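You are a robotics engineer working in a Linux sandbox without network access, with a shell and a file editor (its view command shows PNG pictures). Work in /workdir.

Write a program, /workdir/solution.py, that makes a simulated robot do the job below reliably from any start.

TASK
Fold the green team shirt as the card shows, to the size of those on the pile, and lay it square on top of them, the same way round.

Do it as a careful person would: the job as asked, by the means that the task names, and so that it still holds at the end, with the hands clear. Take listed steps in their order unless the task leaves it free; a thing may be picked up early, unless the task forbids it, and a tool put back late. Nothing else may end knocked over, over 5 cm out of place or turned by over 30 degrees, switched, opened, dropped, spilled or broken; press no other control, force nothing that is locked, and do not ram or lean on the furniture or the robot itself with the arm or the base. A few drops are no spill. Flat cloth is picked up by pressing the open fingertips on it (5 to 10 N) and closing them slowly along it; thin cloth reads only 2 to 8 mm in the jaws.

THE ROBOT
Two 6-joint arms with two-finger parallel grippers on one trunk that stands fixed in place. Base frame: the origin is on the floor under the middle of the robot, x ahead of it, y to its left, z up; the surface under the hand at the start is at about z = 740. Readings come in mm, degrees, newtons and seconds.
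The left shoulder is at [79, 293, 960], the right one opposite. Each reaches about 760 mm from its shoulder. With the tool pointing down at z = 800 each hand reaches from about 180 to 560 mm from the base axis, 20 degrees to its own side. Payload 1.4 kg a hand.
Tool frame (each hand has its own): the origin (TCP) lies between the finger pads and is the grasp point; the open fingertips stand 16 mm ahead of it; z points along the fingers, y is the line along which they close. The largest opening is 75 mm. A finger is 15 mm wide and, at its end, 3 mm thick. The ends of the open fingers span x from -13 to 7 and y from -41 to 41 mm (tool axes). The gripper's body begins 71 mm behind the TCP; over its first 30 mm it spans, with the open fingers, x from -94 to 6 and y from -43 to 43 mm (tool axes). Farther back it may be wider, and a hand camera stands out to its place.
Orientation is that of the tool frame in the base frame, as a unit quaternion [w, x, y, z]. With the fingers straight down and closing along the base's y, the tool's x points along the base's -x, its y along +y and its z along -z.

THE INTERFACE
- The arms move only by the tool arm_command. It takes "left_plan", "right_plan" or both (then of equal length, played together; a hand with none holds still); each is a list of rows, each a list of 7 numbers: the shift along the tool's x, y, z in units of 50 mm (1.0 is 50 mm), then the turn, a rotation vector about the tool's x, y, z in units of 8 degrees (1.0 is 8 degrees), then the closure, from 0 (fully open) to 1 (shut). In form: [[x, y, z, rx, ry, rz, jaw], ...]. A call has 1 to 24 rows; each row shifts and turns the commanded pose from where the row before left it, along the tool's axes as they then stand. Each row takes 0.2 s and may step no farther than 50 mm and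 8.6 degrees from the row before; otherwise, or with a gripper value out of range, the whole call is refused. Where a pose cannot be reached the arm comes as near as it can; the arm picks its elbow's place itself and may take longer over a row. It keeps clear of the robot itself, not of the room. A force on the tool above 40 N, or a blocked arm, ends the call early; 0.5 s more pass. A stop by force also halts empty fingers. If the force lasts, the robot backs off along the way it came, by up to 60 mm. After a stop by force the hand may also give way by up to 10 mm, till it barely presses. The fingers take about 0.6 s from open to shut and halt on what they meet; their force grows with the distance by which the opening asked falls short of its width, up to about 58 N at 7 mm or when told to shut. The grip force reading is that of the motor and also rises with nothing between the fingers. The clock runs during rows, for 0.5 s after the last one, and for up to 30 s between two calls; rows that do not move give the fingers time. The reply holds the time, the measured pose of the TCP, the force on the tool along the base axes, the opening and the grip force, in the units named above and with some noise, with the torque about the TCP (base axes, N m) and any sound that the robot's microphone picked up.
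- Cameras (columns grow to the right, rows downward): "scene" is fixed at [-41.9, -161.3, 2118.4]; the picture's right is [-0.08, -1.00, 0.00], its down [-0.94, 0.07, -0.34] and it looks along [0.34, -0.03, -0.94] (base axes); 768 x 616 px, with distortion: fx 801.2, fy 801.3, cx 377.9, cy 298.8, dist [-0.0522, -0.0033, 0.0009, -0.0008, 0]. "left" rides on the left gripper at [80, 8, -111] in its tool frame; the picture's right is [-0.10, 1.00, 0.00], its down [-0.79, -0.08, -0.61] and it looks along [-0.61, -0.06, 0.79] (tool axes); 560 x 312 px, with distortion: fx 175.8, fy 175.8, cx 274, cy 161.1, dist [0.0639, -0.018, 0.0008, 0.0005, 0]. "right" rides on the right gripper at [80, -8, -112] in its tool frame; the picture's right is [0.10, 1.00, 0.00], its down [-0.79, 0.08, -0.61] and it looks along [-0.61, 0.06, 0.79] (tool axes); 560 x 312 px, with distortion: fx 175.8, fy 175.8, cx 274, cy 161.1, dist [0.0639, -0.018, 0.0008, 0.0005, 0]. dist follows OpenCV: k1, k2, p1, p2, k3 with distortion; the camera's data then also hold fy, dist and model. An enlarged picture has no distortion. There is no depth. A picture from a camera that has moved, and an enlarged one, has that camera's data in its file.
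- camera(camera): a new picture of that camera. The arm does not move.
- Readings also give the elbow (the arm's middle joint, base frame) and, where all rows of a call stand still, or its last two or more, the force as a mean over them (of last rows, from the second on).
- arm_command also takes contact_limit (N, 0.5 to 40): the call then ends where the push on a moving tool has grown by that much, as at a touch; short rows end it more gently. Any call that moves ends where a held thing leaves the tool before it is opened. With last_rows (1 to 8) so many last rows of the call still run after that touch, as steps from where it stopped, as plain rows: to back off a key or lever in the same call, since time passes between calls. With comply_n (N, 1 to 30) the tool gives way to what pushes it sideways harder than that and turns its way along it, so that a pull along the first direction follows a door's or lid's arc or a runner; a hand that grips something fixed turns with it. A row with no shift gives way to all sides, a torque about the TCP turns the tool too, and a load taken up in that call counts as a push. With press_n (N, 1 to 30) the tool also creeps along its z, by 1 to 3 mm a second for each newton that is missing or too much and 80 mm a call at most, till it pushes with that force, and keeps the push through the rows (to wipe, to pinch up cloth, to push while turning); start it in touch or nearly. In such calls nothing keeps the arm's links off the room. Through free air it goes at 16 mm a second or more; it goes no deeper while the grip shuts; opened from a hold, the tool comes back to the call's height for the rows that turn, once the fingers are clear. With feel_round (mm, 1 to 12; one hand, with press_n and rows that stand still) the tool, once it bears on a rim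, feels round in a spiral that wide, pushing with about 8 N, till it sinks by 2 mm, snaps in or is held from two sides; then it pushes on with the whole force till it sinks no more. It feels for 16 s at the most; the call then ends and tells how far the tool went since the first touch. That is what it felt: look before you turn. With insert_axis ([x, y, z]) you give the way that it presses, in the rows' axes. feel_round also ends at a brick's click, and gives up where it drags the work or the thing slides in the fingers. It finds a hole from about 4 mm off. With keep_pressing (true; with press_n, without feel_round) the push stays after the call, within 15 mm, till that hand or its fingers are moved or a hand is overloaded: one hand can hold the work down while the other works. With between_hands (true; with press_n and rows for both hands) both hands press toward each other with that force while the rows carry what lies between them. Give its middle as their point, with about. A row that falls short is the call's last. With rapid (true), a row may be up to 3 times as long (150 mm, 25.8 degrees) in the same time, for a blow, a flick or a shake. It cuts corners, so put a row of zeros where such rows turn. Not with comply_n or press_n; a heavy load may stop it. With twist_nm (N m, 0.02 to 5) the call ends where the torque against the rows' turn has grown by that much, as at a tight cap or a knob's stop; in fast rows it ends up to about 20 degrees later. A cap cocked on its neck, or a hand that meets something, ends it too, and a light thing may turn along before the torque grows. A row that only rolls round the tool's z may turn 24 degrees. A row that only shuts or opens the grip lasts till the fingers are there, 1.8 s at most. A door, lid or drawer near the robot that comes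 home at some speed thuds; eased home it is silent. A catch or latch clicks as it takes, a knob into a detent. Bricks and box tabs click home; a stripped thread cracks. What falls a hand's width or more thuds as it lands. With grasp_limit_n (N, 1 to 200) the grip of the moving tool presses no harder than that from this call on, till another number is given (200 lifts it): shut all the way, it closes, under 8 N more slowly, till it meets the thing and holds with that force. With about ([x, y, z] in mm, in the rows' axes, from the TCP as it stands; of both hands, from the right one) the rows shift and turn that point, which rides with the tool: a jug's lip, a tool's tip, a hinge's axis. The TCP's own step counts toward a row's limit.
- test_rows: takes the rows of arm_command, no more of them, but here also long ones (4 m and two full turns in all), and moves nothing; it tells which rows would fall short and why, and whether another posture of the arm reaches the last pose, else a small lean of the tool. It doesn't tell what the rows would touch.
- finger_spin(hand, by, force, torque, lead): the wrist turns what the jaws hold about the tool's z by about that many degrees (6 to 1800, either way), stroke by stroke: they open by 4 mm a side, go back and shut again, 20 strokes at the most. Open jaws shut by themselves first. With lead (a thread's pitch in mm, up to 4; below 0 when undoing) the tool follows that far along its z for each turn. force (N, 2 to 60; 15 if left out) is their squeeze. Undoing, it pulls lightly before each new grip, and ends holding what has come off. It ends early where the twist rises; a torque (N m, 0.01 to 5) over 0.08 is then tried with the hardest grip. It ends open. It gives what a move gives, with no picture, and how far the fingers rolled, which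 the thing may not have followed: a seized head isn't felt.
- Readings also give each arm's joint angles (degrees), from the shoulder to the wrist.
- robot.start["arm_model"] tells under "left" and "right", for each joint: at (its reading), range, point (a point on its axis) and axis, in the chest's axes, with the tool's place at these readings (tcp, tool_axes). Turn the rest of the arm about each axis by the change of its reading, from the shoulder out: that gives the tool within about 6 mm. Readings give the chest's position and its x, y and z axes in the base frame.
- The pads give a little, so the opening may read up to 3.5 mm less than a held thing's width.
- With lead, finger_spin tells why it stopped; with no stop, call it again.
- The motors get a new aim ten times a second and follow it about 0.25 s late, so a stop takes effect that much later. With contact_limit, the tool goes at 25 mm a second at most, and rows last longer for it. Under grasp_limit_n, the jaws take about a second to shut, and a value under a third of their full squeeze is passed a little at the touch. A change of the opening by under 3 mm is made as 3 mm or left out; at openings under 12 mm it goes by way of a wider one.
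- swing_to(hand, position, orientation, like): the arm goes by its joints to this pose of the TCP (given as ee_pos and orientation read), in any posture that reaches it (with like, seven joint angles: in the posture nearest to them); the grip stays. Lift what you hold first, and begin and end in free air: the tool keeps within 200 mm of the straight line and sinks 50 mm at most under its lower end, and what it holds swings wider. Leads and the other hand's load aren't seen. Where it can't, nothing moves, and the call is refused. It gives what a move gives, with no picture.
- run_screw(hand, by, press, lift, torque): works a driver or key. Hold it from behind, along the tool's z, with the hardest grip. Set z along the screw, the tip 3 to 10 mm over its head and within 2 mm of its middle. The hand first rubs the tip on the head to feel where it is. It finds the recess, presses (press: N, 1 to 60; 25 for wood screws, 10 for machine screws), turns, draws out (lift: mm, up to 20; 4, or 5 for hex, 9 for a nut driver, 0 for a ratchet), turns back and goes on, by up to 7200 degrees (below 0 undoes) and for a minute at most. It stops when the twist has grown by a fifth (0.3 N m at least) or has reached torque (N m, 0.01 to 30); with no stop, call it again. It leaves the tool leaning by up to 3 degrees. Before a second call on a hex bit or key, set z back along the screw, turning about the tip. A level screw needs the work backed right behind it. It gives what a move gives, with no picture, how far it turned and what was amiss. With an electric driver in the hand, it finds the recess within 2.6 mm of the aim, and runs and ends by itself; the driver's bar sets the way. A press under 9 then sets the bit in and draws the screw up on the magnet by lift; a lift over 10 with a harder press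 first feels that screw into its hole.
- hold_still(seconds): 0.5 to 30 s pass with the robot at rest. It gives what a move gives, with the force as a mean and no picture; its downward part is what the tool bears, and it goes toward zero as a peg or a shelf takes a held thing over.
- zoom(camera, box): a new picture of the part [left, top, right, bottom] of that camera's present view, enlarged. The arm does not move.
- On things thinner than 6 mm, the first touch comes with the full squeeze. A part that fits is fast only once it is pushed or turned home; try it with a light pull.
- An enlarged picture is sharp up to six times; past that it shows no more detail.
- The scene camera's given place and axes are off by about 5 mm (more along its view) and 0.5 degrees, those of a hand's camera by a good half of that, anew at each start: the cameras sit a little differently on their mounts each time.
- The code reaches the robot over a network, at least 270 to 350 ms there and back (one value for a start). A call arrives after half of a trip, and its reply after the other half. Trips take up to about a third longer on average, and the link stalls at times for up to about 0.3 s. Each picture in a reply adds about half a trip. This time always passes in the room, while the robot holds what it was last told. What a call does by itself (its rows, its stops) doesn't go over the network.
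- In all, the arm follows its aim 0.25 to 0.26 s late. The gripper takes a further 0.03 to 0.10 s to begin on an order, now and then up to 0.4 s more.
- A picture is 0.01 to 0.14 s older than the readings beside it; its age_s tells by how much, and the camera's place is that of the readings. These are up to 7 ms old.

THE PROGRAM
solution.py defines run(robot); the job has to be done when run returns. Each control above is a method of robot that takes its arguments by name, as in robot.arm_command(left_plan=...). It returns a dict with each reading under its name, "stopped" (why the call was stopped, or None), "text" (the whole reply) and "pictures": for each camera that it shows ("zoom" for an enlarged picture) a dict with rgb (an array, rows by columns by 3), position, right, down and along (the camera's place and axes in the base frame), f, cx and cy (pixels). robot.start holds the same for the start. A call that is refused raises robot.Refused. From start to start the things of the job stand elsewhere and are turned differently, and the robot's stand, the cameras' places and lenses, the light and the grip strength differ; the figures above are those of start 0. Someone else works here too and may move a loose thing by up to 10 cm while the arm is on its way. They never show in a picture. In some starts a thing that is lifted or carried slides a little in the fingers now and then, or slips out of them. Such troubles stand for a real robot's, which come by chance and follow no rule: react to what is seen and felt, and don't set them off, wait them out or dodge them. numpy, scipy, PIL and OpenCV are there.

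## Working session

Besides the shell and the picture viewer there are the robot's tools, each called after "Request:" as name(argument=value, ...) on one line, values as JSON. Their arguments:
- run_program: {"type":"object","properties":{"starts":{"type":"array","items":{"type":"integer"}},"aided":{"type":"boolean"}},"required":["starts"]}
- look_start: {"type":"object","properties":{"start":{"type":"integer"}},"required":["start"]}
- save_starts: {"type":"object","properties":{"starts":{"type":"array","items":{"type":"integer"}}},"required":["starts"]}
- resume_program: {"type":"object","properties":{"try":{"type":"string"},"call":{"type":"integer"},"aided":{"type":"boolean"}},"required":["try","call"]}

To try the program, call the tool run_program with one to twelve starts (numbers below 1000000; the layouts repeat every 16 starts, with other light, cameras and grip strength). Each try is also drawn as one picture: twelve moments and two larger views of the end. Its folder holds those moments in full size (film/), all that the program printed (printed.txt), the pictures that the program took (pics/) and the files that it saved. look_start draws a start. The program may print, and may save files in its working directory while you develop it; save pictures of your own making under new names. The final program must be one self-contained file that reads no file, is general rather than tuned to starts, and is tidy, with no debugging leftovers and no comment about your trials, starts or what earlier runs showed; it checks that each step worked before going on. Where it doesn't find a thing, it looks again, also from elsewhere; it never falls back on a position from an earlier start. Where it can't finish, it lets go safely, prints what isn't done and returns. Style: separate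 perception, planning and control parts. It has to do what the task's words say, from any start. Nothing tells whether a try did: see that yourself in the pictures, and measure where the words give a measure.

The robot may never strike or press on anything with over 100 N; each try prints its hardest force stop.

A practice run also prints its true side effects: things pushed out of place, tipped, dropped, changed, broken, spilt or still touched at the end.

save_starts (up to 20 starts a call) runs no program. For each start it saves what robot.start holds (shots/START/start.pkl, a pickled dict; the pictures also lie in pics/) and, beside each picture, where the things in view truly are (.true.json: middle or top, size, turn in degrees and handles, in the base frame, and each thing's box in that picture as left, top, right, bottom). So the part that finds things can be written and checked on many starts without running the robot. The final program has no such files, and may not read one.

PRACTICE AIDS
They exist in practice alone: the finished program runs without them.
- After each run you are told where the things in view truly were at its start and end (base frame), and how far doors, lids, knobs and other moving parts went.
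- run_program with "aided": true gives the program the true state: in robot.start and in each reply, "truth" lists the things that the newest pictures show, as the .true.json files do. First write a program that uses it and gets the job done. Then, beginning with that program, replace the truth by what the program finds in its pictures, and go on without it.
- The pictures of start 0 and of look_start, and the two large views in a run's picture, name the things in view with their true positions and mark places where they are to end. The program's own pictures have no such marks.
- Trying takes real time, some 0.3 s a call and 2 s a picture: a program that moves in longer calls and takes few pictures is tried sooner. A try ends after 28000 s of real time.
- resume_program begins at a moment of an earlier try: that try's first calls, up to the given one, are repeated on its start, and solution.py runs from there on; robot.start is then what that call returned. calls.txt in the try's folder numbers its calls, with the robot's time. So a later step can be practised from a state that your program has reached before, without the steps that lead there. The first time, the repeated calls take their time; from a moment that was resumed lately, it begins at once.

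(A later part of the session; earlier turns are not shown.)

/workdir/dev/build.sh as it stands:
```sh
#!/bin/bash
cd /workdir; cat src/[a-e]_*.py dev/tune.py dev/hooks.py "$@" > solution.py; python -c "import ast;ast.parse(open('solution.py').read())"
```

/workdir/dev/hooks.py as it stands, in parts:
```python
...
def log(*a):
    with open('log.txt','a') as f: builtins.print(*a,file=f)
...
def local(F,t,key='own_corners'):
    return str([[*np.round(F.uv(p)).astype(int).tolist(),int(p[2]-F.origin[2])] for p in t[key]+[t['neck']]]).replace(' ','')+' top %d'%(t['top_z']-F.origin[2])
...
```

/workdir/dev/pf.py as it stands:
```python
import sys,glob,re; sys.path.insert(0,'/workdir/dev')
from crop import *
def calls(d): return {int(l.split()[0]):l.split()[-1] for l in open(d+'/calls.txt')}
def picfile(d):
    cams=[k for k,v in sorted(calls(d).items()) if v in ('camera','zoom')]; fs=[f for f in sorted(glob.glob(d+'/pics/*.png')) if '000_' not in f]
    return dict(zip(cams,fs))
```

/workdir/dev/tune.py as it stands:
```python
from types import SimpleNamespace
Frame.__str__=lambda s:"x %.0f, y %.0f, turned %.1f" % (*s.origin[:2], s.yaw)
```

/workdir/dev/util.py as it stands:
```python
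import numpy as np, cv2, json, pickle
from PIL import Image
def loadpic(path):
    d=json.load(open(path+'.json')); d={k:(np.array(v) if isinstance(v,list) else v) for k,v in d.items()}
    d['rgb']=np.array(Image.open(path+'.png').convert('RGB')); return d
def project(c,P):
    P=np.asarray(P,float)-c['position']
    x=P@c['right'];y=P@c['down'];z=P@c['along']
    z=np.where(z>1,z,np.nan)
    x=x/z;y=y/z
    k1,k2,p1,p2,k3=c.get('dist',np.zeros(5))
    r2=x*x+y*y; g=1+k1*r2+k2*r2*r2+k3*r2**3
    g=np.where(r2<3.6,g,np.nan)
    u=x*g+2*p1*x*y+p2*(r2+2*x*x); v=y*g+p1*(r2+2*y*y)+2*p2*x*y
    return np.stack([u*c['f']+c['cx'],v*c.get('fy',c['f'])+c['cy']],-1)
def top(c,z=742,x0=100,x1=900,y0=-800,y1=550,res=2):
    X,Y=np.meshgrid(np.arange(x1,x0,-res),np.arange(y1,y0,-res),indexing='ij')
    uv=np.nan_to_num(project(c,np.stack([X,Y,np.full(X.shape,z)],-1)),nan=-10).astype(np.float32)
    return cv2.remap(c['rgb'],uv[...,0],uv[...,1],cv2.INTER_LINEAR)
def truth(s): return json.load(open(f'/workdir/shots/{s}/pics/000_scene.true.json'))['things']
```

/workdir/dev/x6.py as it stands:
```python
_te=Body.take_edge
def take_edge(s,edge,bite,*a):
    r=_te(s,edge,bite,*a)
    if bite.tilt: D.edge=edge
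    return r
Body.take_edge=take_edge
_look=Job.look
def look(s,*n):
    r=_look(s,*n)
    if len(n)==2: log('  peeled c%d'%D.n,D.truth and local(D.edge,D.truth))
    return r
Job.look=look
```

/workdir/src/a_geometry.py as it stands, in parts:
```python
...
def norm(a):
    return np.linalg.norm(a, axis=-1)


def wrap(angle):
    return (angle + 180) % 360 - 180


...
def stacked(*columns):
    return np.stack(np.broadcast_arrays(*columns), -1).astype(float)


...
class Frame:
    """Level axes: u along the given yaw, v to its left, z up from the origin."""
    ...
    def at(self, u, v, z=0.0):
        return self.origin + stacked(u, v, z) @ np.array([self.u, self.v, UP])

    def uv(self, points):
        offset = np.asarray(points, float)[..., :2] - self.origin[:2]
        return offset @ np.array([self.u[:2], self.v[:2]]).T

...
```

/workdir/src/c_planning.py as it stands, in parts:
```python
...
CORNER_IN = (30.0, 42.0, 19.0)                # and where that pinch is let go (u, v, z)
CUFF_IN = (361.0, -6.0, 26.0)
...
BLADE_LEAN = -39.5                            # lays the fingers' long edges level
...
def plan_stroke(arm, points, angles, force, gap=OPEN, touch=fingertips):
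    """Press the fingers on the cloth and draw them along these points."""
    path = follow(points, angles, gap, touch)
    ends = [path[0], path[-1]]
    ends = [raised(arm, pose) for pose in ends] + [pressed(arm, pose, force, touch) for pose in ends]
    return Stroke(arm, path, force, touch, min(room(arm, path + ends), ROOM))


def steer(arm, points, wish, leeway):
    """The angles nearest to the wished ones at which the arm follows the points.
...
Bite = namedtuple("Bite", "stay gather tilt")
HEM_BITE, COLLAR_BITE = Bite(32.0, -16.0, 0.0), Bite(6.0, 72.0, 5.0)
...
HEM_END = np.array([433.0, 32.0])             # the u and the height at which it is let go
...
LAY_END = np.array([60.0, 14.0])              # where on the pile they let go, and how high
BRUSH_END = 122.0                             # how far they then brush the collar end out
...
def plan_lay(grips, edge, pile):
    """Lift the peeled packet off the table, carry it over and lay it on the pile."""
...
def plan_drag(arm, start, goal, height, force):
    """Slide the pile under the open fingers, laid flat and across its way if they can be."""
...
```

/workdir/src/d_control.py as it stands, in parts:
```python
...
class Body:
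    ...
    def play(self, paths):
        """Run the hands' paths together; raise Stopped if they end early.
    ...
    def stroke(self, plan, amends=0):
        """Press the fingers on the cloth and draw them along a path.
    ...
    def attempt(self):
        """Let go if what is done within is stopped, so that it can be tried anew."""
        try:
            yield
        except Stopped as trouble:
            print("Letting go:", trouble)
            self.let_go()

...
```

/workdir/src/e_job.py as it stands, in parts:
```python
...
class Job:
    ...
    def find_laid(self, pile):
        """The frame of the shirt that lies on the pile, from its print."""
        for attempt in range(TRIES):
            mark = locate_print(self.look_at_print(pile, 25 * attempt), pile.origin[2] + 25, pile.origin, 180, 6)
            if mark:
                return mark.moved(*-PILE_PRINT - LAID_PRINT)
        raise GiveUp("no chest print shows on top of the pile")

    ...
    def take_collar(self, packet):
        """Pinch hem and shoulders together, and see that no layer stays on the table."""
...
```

View /tmp/a.png

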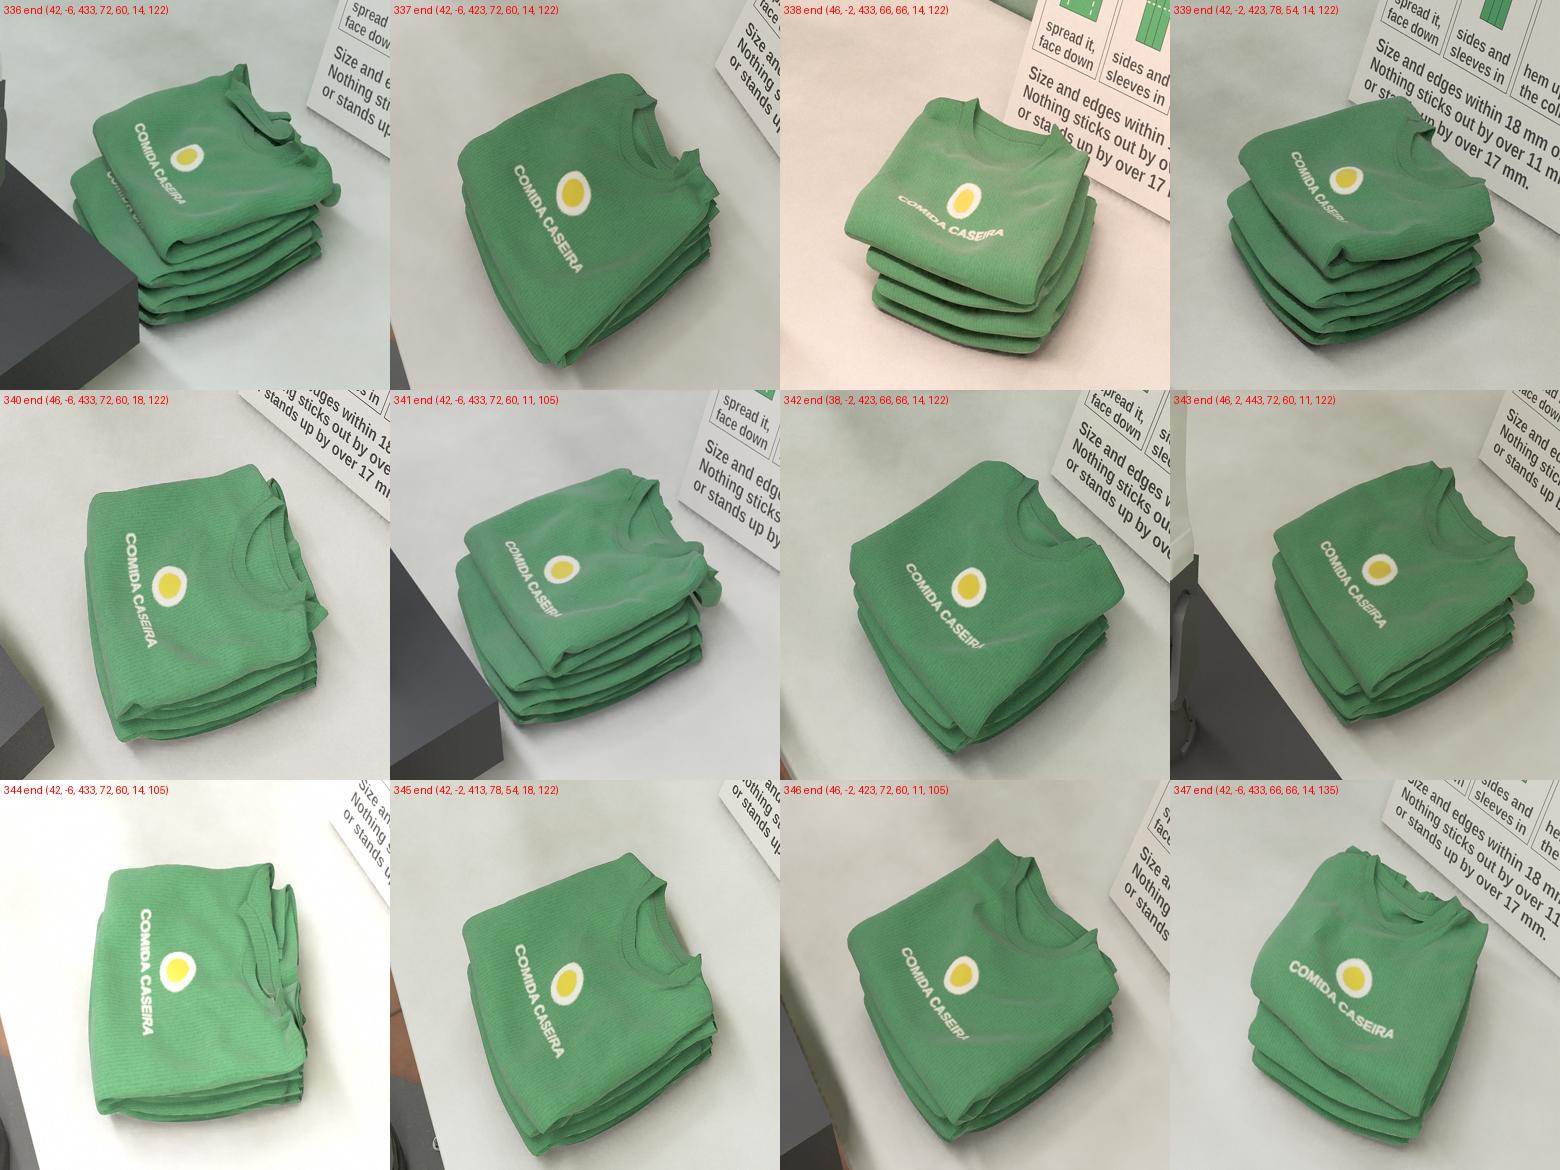

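```bash
cd /workdir && cat dev/pp.py; python dev/pp.py 025 heldlay 336 338 342 347; grep -B12 peeled runs/025_start347/log.txt | cut -c1-200; grep -B12 peeled runs/025_start338/log.txt | grep -E "find_packet|true own|peeled"| cut -c1-200
```

```text
"""pp.py run tag k... : the two hand pictures taken just before a log tag"""
import re,sys,glob
sys.path.insert(0,'/workdir/dev')
from pf import picfile
from PIL import Image,ImageDraw
run,tag,ks=sys.argv[1],sys.argv[2],sys.argv[3:]
o=Image.new('RGB',(1680,624*-(-len(ks)//3)))
for i,k in enumerate(ks):
    d=f'/workdir/runs/{run}_start{k}'; c=int(re.findall(tag+r' c(\d+)',open(d+'/log.txt').read())[-1]); pf=picfile(d)
    for j in (0,1):
        f=pf[c-1+j]; im=Image.open(f).convert('RGB').crop((140,70,420,226)).resize((560,312),Image.LANCZOS).point(lambda v:int(255*(v/255)**.7)); ImageDraw.Draw(im).text((3,3),k+' '+f.split('/')[-1],fill=(255,0,0))
        o.paste(im,((i%3)*560,(i//3)*624+312*j))
o.save('/tmp/a.png')
  c121 t=220.8 rt=1161 right n=8 room=10 at=[380. -17. 948.] [55.  6. -0.] err=[1.7 0.1 1.4] F=[-5.5, -4.7, -2.6] op=74.7
   fit 3 views; from x 416, y 116, turned 179.4 -> x 416, y 115, turned 176.1 size [239.1 221.6] doubt 1.8 true [[101,-16,4],[89,38,7],[1,-17,10],[-3,4,22],[110,0,2]] top 42
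find_packet c120-124 cpu 0.1 -> x 416, y 115, turned 176.1 size [239.1 221.6] doubt 1.8
    true own [[101,-16,4],[89,38,7],[1,-17,10],[-3,4,22],[110,0,2]] top 42 corners [[97,103,3],[-124,103,25],[-117,-106,15],[97,-115,5],[110,0,2]] top 42
   test every row is in reach
  c126 t=225.5 rt=1169 left n=9 room=23 at=[340. 206. 792.] [-94.  19.   5.] err=[2.6 1.1 2.4] F=[-4.1, 1.2, 3.1] op=59.8
  c126 t=225.5 rt=1169 right n=9 room=18 at=[327.  36. 793.] [86. 19. -5.] err=[ 1.6 -1.2  2.7] F=[-1.6, -2.4, 1.8] op=59.5
  c127 t=229.7 rt=1230 left n=14 room=32 at=[312. 208. 757.] [-94.  19.   6.] err=[18.7 -5.1  6.9] F=[1.4, 0.0, 2.8] op=5.0
  c127 t=229.7 rt=1230 right n=14 room=43 at=[311.  42. 764.] [85. 20. -8.] err=[27.6 19.  22.8] F=[3.0, 0.5, 6.4] op=7.1
take_edge c124-127 cpu 0.1 -> {'left': <<run_path>.Grip object at 0x7f36280800d0>, 'right': <<run_path>.Grip o
  c128 t=232.0 rt=1274 left n=7 room=33 at=[391. 204. 843.] [-94.  19.   5.] err=[-0.4 -3.5  0.9] F=[-5.2, -0.1, -1.9] op=5.0
  c128 t=232.0 rt=1274 right n=7 room=35 at=[379.  32. 846.] [86. 20. -5.] err=[-0.3  4.9  3.3] F=[-4.2, -4.0, -0.4] op=6.5
  peeled c130 [[76,20,87],[82,-48,95],[99,21,35],[116,-3,38],[80,1,84]] top 133
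find_packet c120-124 cpu 0.1 -> x 421, y 124, turned 163.7 size [239.3 208.9] doubt 1.9
    true own [[89,-24,5],[87,36,6],[18,12,15],[7,34,17],[107,3,2]] top 47 corners [[94,105,12],[-127,106,8],[-124,-104,14],[99,-102,4],[107,3,2]] top 47
  peeled c130 [[81,33,92],[80,-40,90],[103,-8,48],[102,-29,37],[81,-6,81]] top 129
```

View /tmp/a.png

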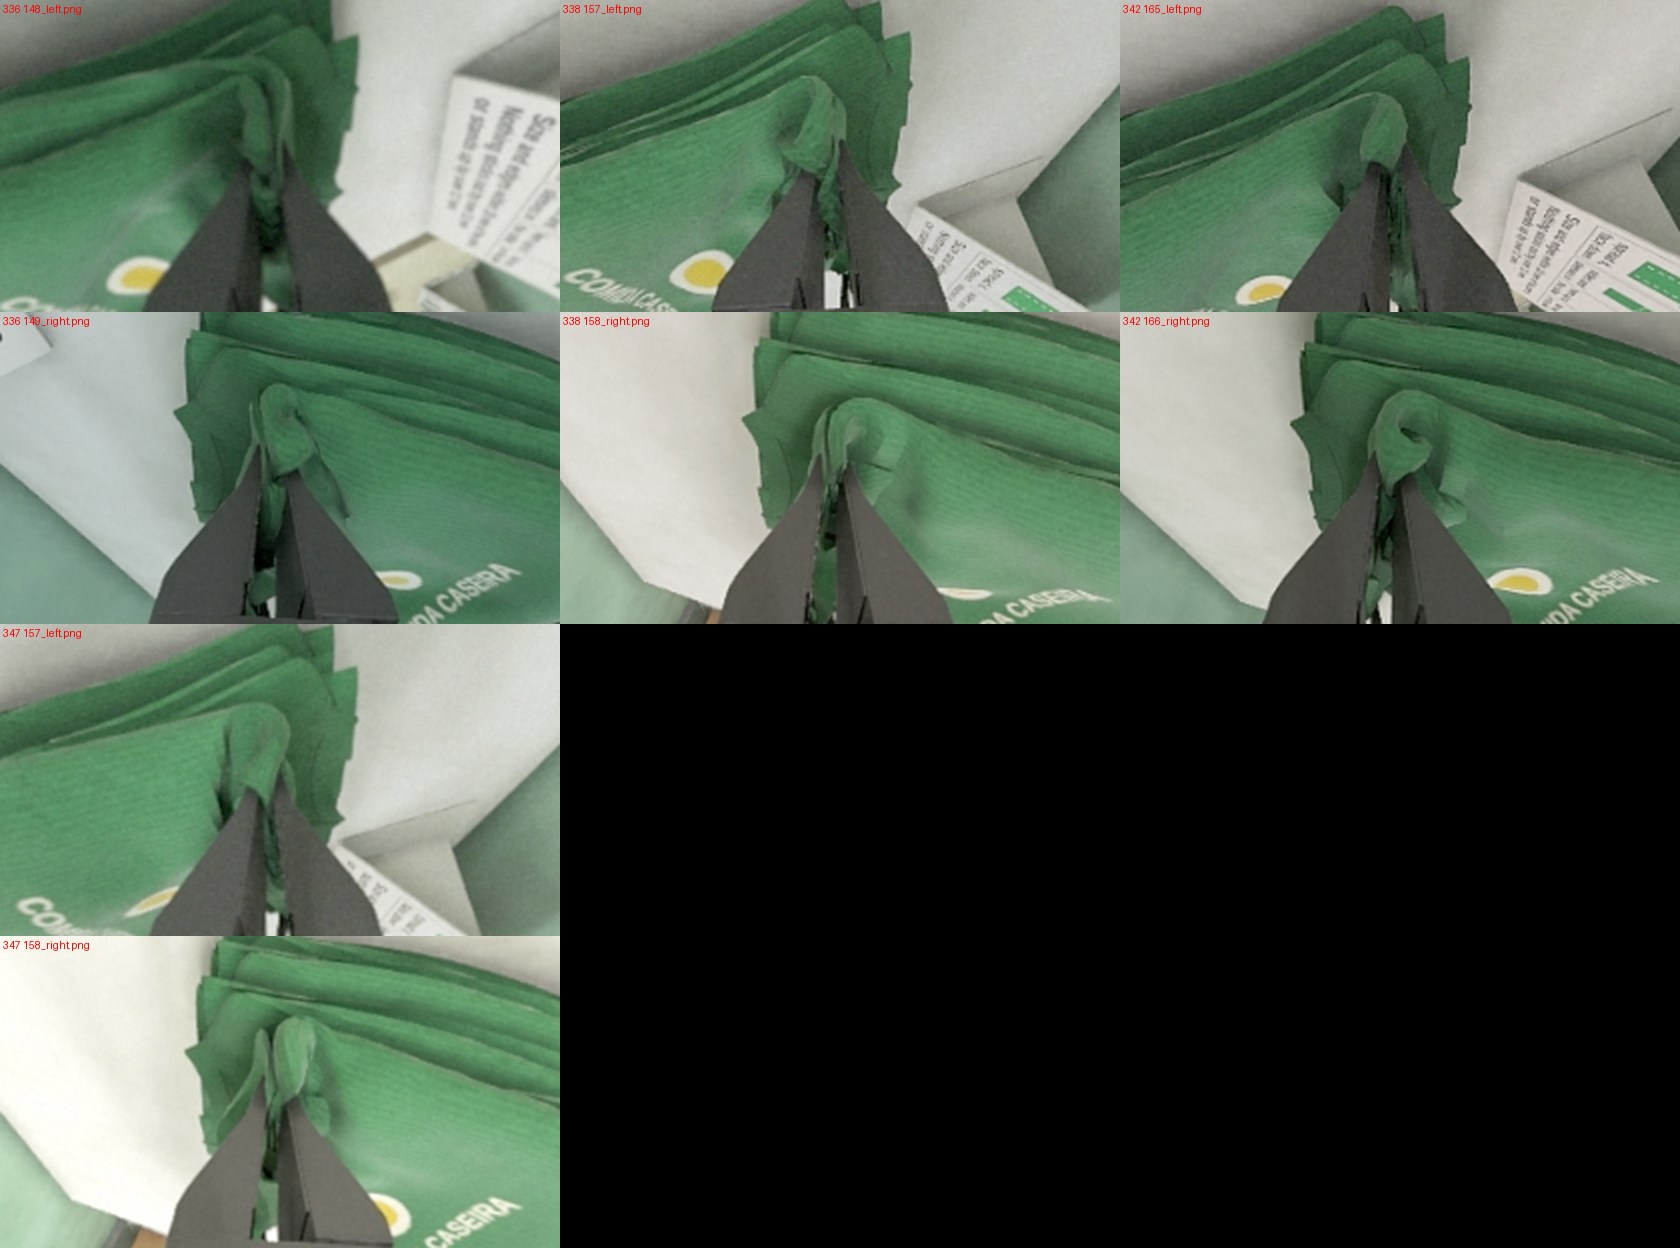

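```bash
cd /workdir && cat > dev/x5.py <<'E'
# cv, cuff v, hem end, gather, end u, end z, brush end, squeegee z, square force, touch
PLAN={0:(42,-5,420,60,68,18,130,22,4,'b'),1:(42,-5,420,56,72,18,130,18,6,'b'),2:(42,-5,420,64,64,18,130,22,4,'f'),3:(42,-5,412,60,68,22,130,18,6,'f'),4:(42,-5,420,60,68,22,130,22,8,'b'),5:(42,-5,428,56,72,18,130,26,3,'f'),
6:(42,-5,412,64,64,22,130,22,4,'b'),7:(42,-5,420,52,76,22,130,22,6,'b'),8:(42,-5,412,56,72,18,130,22,5,'f'),9:(42,-5,420,60,68,26,130,18,3,'b'),10:(42,-5,420,60,68,18,130,18,8,'f'),11:(42,-5,420,56,72,22,130,26,5,'b'),
12:(42,-5,420,60,68,18,130,22,4,'b'),13:(42,-5,420,60,68,18,130,22,4,'f'),14:(42,-5,420,60,68,22,130,22,6,'b'),15:(42,-5,420,56,72,18,130,18,6,'f')}
_v=PLAN[START%16]; CORNER_IN=(30.,_v[0],19.); CUFF_IN=(361.,_v[1],26.); HEM_END=np.array([_v[2],32.]); COLLAR_BITE=Bite(6.,_v[3],5.); LAY_END=np.array(_v[4:6],float); BRUSH_END=_v[6]; log('VARIANT',_v)
E
cat > dev/x7.py <<'E'
def tr(s,tag):
    if D.truth and D.pile: log('  TR',tag,'c',D.pile.uv(D.truth['centre']).round(),local(D.pile,D.truth,'corners'),'hem',[int(D.pile.uv(p)[0]) for p in D.truth['own_corners'][:2]],'print',s.laid and np.r_[s.pile.uv(s.laid.origin),wrap(s.laid.yaw-s.pile.yaw)],'pile',np.r_[s.pile.uv(D.pile.origin),wrap(D.pile.yaw-s.pile.yaw)])
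def lay_on_pile(s,packet):
    edge,grips=s.take_collar(packet); paths=plan_lay(grips,edge,s.pile)
    s.body.play({h:p[:-8] for h,p in paths.items()}); s.body.look('left'); tr(s,'held')
    s.body.play({h:p[-8:] for h,p in paths.items()})
    s.laid=s.find_laid(s.pile); tr(s,'laid')
    plans=[plan_stroke(arm,s.pile.at(np.linspace(15,140,8),0,_v[7]),[(s.pile.yaw+y,BLADE_LEAN,0)]*8,.3,gap=0.,touch=blades) for arm in s.arms.values() for y in (-90,90)]
    p=max(plans,key=lambda p:p.room); log('   pat',p.arm.hand,p.room)
    with s.body.attempt(): s.body.stroke(p)
    s.laid=s.find_laid(s.pile); tr(s,'pat ')
    for k in range(2):
        goal=s.pile; start=Frame(s.laid.origin,s.laid.yaw,goal.origin[2]); turn=wrap(goal.yaw-start.yaw)
        if k and norm(goal.uv(start.origin))<6 and abs(turn)<2.5: break
        if _v[9]=='b': p=plan_drag(s.arms['right'],start,goal,12,_v[8])
        else:
            points=np.linspace(start.at(0,0,12),goal.at(0,0,12),5); arm=s.arms['right']
            p=plan_stroke(arm,points,steer(arm,points,stacked(goal.yaw+turn*np.linspace(-.5,.5,5),10,0),[(1,0),(3,6),(1,0)]),_v[8])
        with s.body.attempt(): s.body.stroke(p)
        s.laid=s.find_laid(s.pile); tr(s,'sq%d '%k)
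Job.lay_on_pile=lay_on_pile
E
dev/build.sh dev/x5.py dev/x6.py dev/x7.py && python dev/sim.py 0 1 2 3 4 5 6 7 8 9 10 11 12 14 15 2>&1 | sort | uniq -c; grep -E '!!|room=-|Error' /tmp/dry/log.txt | cut -c1-160 | head -20; grep -E "pat " /tmp/dry/log.txt | tr '\n' ' '
```

```text
     15 The shirt lies folded on the pile.
   !!margin right [ 386. -113.  912.] 0
  c141 t=0.0 rt=2 right n=24 room=-0 at=[ 386. -113.  912.] [-103.  -40.    0.] err=[-0. -0. -0.] F=[-0.7, -0.1, -0.1] op=3
   !!margin right [ 386. -113.  894.] 0
   !!margin right [ 386. -113.  877.] 0
   !!margin right [ 386. -113.  859.] 0
   !!margin right [ 386. -113.  842.] 0
   !!margin right [ 386. -113.  841.] 0
   !!margin right [ 386. -114.  841.] 0
   !!margin right [ 386. -114.  841.] 0
  c142 t=0.0 rt=2 right n=15 room=-0 at=[ 507. -142.  840.] [-103.  -39.   -0.] err=[ 0. -0. -0.] F=[-0.7, -0.1, -0.1] op=3
   !!margin right [ 386. -113.  912.] 0
  c151 t=0.0 rt=3 right n=24 room=-0 at=[ 386. -113.  912.] [-103.  -40.   -0.] err=[0. 0. 0.] F=[-0.8, 0.5, -0.8] op=3
   !!margin right [ 386. -113.  894.] 0
   !!margin right [ 386. -113.  877.] 0
   !!margin right [ 386. -113.  859.] 0
   !!margin right [ 386. -113.  842.] 0
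   !!margin right [ 386. -113.  841.] 0
   !!margin right [ 386. -114.  841.] 0
   !!margin right [ 386. -114.  841.] 0
  c152 t=0.0 rt=3 right n=15 room=-0 at=[ 507. -142.  840.] [-103.  -39.   -0.] err=[0. 0. 0.] F=[-0.8, 0.5, -0.8] op=3
   pat right -0.4703130228436123    pat right 8.0    pat right 8.0    pat right 0.78815574638881    pat right -0.4703130228436123    pat right 7.89758686087292    pat right 8.0    pat right 6.624690339411643    pat right -0.4703130228436123    pat right 8.0    pat right 8.0    pat right 8.0    pat right 8.0    pat right 8.0    pat right 8.0 
```

```bash
cd /workdir && sed -i 's/for y in (-90,90)\]/for y in (-90,90,-80,100,80)]/' dev/x7.py && dev/build.sh dev/x5.py dev/x6.py dev/x7.py && python dev/sim.py 0 1 2 3 4 5 6 7 8 9 10 11 12 14 15 2>&1 | sort | uniq -c; grep -E '!!|room=-|Error' /tmp/dry/log.txt | cut -c1-160 | head -20
```

```text
     15 The shirt lies folded on the pile.
```

Request:
run_program(starts=[352,353,354,355,356,357,358,359,360,361,362,363], aided=true)

```text
start 352: the program ran to its end; ended at 299 s after 162 calls; force stops 0; side effects: none; picture: runs/026_start352/film.png
truly, at the start (base frame, mm): green team shirt middle [499.0, 65.0, 742.0], its own corners (two of the hem, then the upper outer ends) [[241.0, -119.0, 742.0], [238.0, 246.0, 743.0], [624.0, 340.0, 743.0], [628.0, -208.0, 743.0]], the middle of its top edge [723.0, 67.0, 742.0], 100% lying open; folded team shirt middle [334.0, -324.0, 792.0], turned -103.0 degrees; folded team shirt middle [335.0, -340.0, 771.0], turned -102.0 degrees; folded team shirt middle [342.0, -333.0, 750.0], turned -104.0 degrees
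truly, at the end (base frame, mm): green team shirt middle [320.0, -315.0, 814.0], its own corners (two of the hem, then the upper outer ends) [[405.0, -309.0, 818.0], [413.0, -370.0, 812.0], [347.0, -296.0, 811.0], [300.0, -323.0, 807.0]], the middle of its top edge [439.0, -331.0, 804.0], 28% lying open; folded team shirt middle [336.0, -322.0, 792.0], turned -101.0 degrees; folded team shirt middle [337.0, -337.0, 771.0], turned -100.0 degrees; folded team shirt middle [344.0, -332.0, 750.0], turned -103.0 degrees
The shirt lies folded on the pile.

start 353: the program ran to its end; ended at 317 s after 164 calls; force stops 0; side effects: none; picture: runs/026_start353/film.png
truly, at the start (base frame, mm): green team shirt middle [518.0, 131.0, 742.0], its own corners (two of the hem, then the upper outer ends) [[255.0, -47.0, 742.0], [261.0, 318.0, 743.0], [649.0, 403.0, 743.0], [640.0, -146.0, 743.0]], the middle of its top edge [742.0, 127.0, 742.0], 100% lying open; folded team shirt middle [454.0, -311.0, 792.0], turned -87.0 degrees; folded team shirt middle [461.0, -314.0, 771.0], turned -86.0 degrees; folded team shirt middle [465.0, -310.0, 750.0], turned -88.0 degrees
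truly, at the end (base frame, mm): green team shirt middle [417.0, -275.0, 817.0], its own corners (two of the hem, then the upper outer ends) [[520.0, -257.0, 807.0], [393.0, -167.0, 748.0], [410.0, -304.0, 818.0], [415.0, -267.0, 811.0]], the middle of its top edge [540.0, -277.0, 804.0], 25% lying open; folded team shirt middle [440.0, -288.0, 792.0], turned -86.0 degrees; folded team shirt middle [447.0, -290.0, 771.0], turned -85.0 degrees; folded team shirt middle [452.0, -286.0, 750.0], turned -87.0 degrees
The shirt lies folded on the pile.

start 354: the program ran to its end; ended at 329 s after 174 calls; force stops 0; side effects: none; picture: runs/026_start354/film.png
truly, at the start (base frame, mm): green team shirt middle [453.0, -38.0, 742.0], its own corners (two of the hem, then the upper outer ends) [[177.0, -195.0, 742.0], [212.0, 169.0, 743.0], [606.0, 223.0, 743.0], [553.0, -323.0, 743.0]], the middle of its top edge [676.0, -59.0, 742.0], 100% lying open; folded team shirt middle [411.0, -517.0, 792.0], turned -69.0 degrees; folded team shirt middle [417.0, -522.0, 771.0], turned -68.0 degrees; folded team shirt middle [420.0, -512.0, 750.0], turned -70.0 degrees
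truly, at the end (base frame, mm): green team shirt middle [402.0, -506.0, 814.0], its own corners (two of the hem, then the upper outer ends) [[508.0, -450.0, 818.0], [527.0, -530.0, 814.0], [428.0, -487.0, 812.0], [431.0, -536.0, 812.0]], the middle of its top edge [513.0, -484.0, 811.0], 27% lying open
The shirt lies folded on the pile.

start 355: the program ran to its end; ended at 315 s after 165 calls; force stops 0; side effects: uniforme pile was pushed out of place; picture: runs/026_start355/film.png
truly, at the start (base frame, mm): green team shirt middle [498.0, 71.0, 742.0], its own corners (two of the hem, then the upper outer ends) [[249.0, -127.0, 742.0], [228.0, 238.0, 743.0], [609.0, 352.0, 743.0], [641.0, -196.0, 743.0]], the middle of its top edge [722.0, 83.0, 742.0], 100% lying open; folded team shirt middle [461.0, -420.0, 792.0], turned -102.0 degrees
truly, at the end (base frame, mm): green team shirt middle [436.0, -364.0, 812.0], its own corners (two of the hem, then the upper outer ends) [[533.0, -343.0, 807.0], [425.0, -285.0, 825.0], [431.0, -417.0, 803.0], [465.0, -361.0, 803.0]], the middle of its top edge [543.0, -425.0, 766.0], 26% lying open; folded team shirt middle [434.0, -339.0, 792.0], turned -102.0 degrees; folded team shirt middle [435.0, -354.0, 771.0], turned -101.0 degrees; folded team shirt middle [442.0, -348.0, 750.0], turned -104.0 degrees
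The shirt lies folded on the pile.

start 356: the program ran to its end; ended at 349 s after 188 calls; force stops 0; side effects: none; picture: runs/026_start356/film.png
truly, at the start (base frame, mm): green team shirt middle [478.0, 63.0, 742.0], its own corners (two of the hem, then the upper outer ends) [[261.0, -169.0, 742.0], [186.0, 188.0, 743.0], [545.0, 358.0, 743.0], [659.0, -180.0, 743.0]], the middle of its top edge [697.0, 109.0, 742.0], 100% lying open; folded team shirt middle [355.0, -439.0, 792.0], turned -119.0 degrees; folded team shirt middle [354.0, -442.0, 771.0], turned -118.0 degrees; folded team shirt middle [362.0, -440.0, 750.0], turned -121.0 degrees
truly, at the end (base frame, mm): green team shirt middle [350.0, -416.0, 813.0], its own corners (two of the hem, then the upper outer ends) [[455.0, -441.0, 812.0], [427.0, -504.0, 812.0], [381.0, -394.0, 814.0], [356.0, -457.0, 811.0]], the middle of its top edge [451.0, -479.0, 811.0], 28% lying open; folded team shirt middle [355.0, -424.0, 792.0], turned -116.0 degrees; folded team shirt middle [354.0, -429.0, 771.0], turned -115.0 degrees; folded team shirt middle [362.0, -425.0, 750.0], turned -118.0 degrees
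The shirt lies folded on the pile.

start 357: the program ran to its end; ended at 326 s after 167 calls; force stops 0; side effects: none; picture: runs/026_start357/film.png
truly, at the start (base frame, mm): green team shirt middle [455.0, 145.0, 742.0], its own corners (two of the hem, then the upper outer ends) [[210.0, -57.0, 742.0], [182.0, 307.0, 743.0], [560.0, 428.0, 743.0], [603.0, -119.0, 743.0]], the middle of its top edge [678.0, 162.0, 742.0], 100% lying open; folded team shirt middle [323.0, -308.0, 792.0], turned -100.0 degrees; folded team shirt middle [324.0, -322.0, 771.0], turned -99.0 degrees; folded team shirt middle [331.0, -318.0, 750.0], turned -102.0 degrees
truly, at the end (base frame, mm): green team shirt middle [318.0, -298.0, 813.0], its own corners (two of the hem, then the upper outer ends) [[443.0, -287.0, 815.0], [418.0, -355.0, 817.0], [328.0, -275.0, 812.0], [326.0, -354.0, 812.0]], the middle of its top edge [431.0, -304.0, 816.0], 27% lying open; folded team shirt middle [326.0, -302.0, 792.0], turned -99.0 degrees; folded team shirt middle [328.0, -316.0, 771.0], turned -98.0 degrees; folded team shirt middle [334.0, -312.0, 750.0], turned -101.0 degrees
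The shirt lies folded on the pile.

start 358: the program ran to its end; ended at 331 s after 173 calls; force stops 0; side effects: none; picture: runs/026_start358/film.png
truly, at the start (base frame, mm): green team shirt middle [483.0, 32.0, 742.0], its own corners (two of the hem, then the upper outer ends) [[206.0, -124.0, 742.0], [243.0, 239.0, 743.0], [637.0, 293.0, 743.0], [582.0, -254.0, 742.0]], the middle of its top edge [706.0, 10.0, 742.0], 100% lying open; folded team shirt middle [406.0, -473.0, 792.0], turned -91.0 degrees; folded team shirt middle [409.0, -480.0, 771.0], turned -90.0 degrees; folded team shirt middle [414.0, -476.0, 750.0], turned -93.0 degrees
truly, at the end (base frame, mm): green team shirt middle [402.0, -451.0, 814.0], its own corners (two of the hem, then the upper outer ends) [[501.0, -430.0, 811.0], [514.0, -505.0, 808.0], [451.0, -443.0, 810.0], [411.0, -481.0, 820.0]], the middle of its top edge [520.0, -463.0, 808.0], 27% lying open
The shirt lies folded on the pile.

start 359: the program ran to its end; ended at 336 s after 174 calls; force stops 0; side effects: none; picture: runs/026_start359/film.png
truly, at the start (base frame, mm): green team shirt middle [459.0, 166.0, 742.0], its own corners (two of the hem, then the upper outer ends) [[170.0, 34.0, 742.0], [237.0, 392.0, 743.0], [634.0, 412.0, 743.0], [533.0, -128.0, 743.0]], the middle of its top edge [679.0, 124.0, 742.0], 100% lying open; folded team shirt middle [320.0, -271.0, 792.0], turned -101.0 degrees; folded team shirt middle [321.0, -286.0, 771.0], turned -100.0 degrees; folded team shirt middle [327.0, -280.0, 750.0], turned -103.0 degrees
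truly, at the end (base frame, mm): green team shirt middle [318.0, -279.0, 814.0], its own corners (two of the hem, then the upper outer ends) [[432.0, -260.0, 812.0], [425.0, -331.0, 817.0], [333.0, -232.0, 816.0], [331.0, -327.0, 813.0]], the middle of its top edge [434.0, -300.0, 811.0], 26% lying open; folded team shirt middle [327.0, -269.0, 792.0], turned -101.0 degrees; folded team shirt middle [328.0, -285.0, 771.0], turned -100.0 degrees; folded team shirt middle [335.0, -280.0, 750.0], turned -103.0 degrees
The shirt lies folded on the pile.

start 360: the program ran to its end; ended at 297 s after 164 calls; force stops 0; side effects: none; picture: runs/026_start360/film.png
truly, at the start (base frame, mm): green team shirt middle [540.0, 71.0, 742.0], its own corners (two of the hem, then the upper outer ends) [[291.0, -126.0, 742.0], [271.0, 238.0, 743.0], [651.0, 352.0, 743.0], [682.0, -196.0, 743.0]], the middle of its top edge [764.0, 83.0, 742.0], 100% lying open; folded team shirt middle [434.0, -356.0, 792.0], turned -112.0 degrees; folded team shirt middle [433.0, -365.0, 771.0], turned -111.0 degrees; folded team shirt middle [441.0, -359.0, 750.0], turned -113.0 degrees
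truly, at the end (base frame, mm): green team shirt middle [425.0, -340.0, 812.0], its own corners (two of the hem, then the upper outer ends) [[523.0, -359.0, 815.0], [513.0, -417.0, 809.0], [478.0, -332.0, 817.0], [429.0, -379.0, 811.0]], the middle of its top edge [529.0, -383.0, 804.0], 29% lying open; folded team shirt middle [430.0, -347.0, 792.0], turned -110.0 degrees; folded team shirt middle [430.0, -357.0, 771.0], turned -109.0 degrees; folded team shirt middle [437.0, -351.0, 750.0], turned -112.0 degrees
The shirt lies folded on the pile.

start 361: the program ran to its end; ended at 315 s after 164 calls; force stops 0; side effects: none; picture: runs/026_start361/film.png
truly, at the start (base frame, mm): green team shirt middle [540.0, 155.0, 742.0], its own corners (two of the hem, then the upper outer ends) [[249.0, 27.0, 742.0], [321.0, 385.0, 743.0], [718.0, 400.0, 743.0], [611.0, -139.0, 743.0]], the middle of its top edge [759.0, 112.0, 742.0], 100% lying open; folded team shirt middle [418.0, -345.0, 792.0], turned -89.0 degrees; folded team shirt middle [424.0, -350.0, 771.0], turned -88.0 degrees; folded team shirt middle [426.0, -346.0, 750.0], turned -91.0 degrees
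truly, at the end (base frame, mm): green team shirt middle [406.0, -331.0, 814.0], its own corners (two of the hem, then the upper outer ends) [[498.0, -320.0, 811.0], [520.0, -363.0, 810.0], [428.0, -298.0, 815.0], [414.0, -359.0, 811.0]], the middle of its top edge [529.0, -336.0, 805.0], 27% lying open; folded team shirt middle [413.0, -333.0, 792.0], turned -88.0 degrees; folded team shirt middle [420.0, -337.0, 771.0], turned -87.0 degrees; folded team shirt middle [422.0, -333.0, 750.0], turned -90.0 degrees
The shirt lies folded on the pile.

start 362: the program ran to its end; ended at 338 s after 170 calls; force stops 0; side effects: none; picture: runs/026_start362/film.png
truly, at the start (base frame, mm): green team shirt middle [519.0, 64.0, 742.0], its own corners (two of the hem, then the upper outer ends) [[314.0, -179.0, 742.0], [221.0, 173.0, 743.0], [571.0, 361.0, 743.0], [712.0, -169.0, 743.0]], the middle of its top edge [735.0, 121.0, 742.0], 100% lying open; folded team shirt middle [362.0, -353.0, 792.0], turned -88.0 degrees; folded team shirt middle [368.0, -358.0, 771.0], turned -87.0 degrees; folded team shirt middle [370.0, -353.0, 750.0], turned -90.0 degrees
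truly, at the end (base frame, mm): green team shirt middle [360.0, -344.0, 812.0], its own corners (two of the hem, then the upper outer ends) [[480.0, -299.0, 822.0], [464.0, -367.0, 812.0], [377.0, -328.0, 811.0], [370.0, -372.0, 810.0]], the middle of its top edge [467.0, -334.0, 818.0], 29% lying open; folded team shirt middle [362.0, -351.0, 792.0], turned -87.0 degrees; folded team shirt middle [369.0, -355.0, 771.0], turned -86.0 degrees; folded team shirt middle [372.0, -350.0, 750.0], turned -89.0 degrees
The shirt lies folded on the pile.

start 363: the program ran to its end; ended at 326 s after 175 calls; force stops 0; side effects: none; picture: runs/026_start363/film.png
truly, at the start (base frame, mm): green team shirt middle [460.0, -67.0, 742.0], its own corners (two of the hem, then the upper outer ends) [[199.0, -248.0, 742.0], [201.0, 117.0, 743.0], [588.0, 207.0, 743.0], [585.0, -342.0, 743.0]], the middle of its top edge [684.0, -68.0, 742.0], 100% lying open; folded team shirt middle [393.0, -559.0, 792.0], turned -62.0 degrees; folded team shirt middle [399.0, -564.0, 771.0], turned -61.0 degrees; folded team shirt middle [401.0, -556.0, 750.0], turned -64.0 degrees
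truly, at the end (base frame, mm): green team shirt middle [382.0, -551.0, 813.0], its own corners (two of the hem, then the upper outer ends) [[475.0, -477.0, 820.0], [484.0, -519.0, 816.0], [380.0, -492.0, 816.0], [429.0, -575.0, 812.0]], the middle of its top edge [489.0, -500.0, 820.0], 26% lying open
The shirt lies folded on the pile.
```

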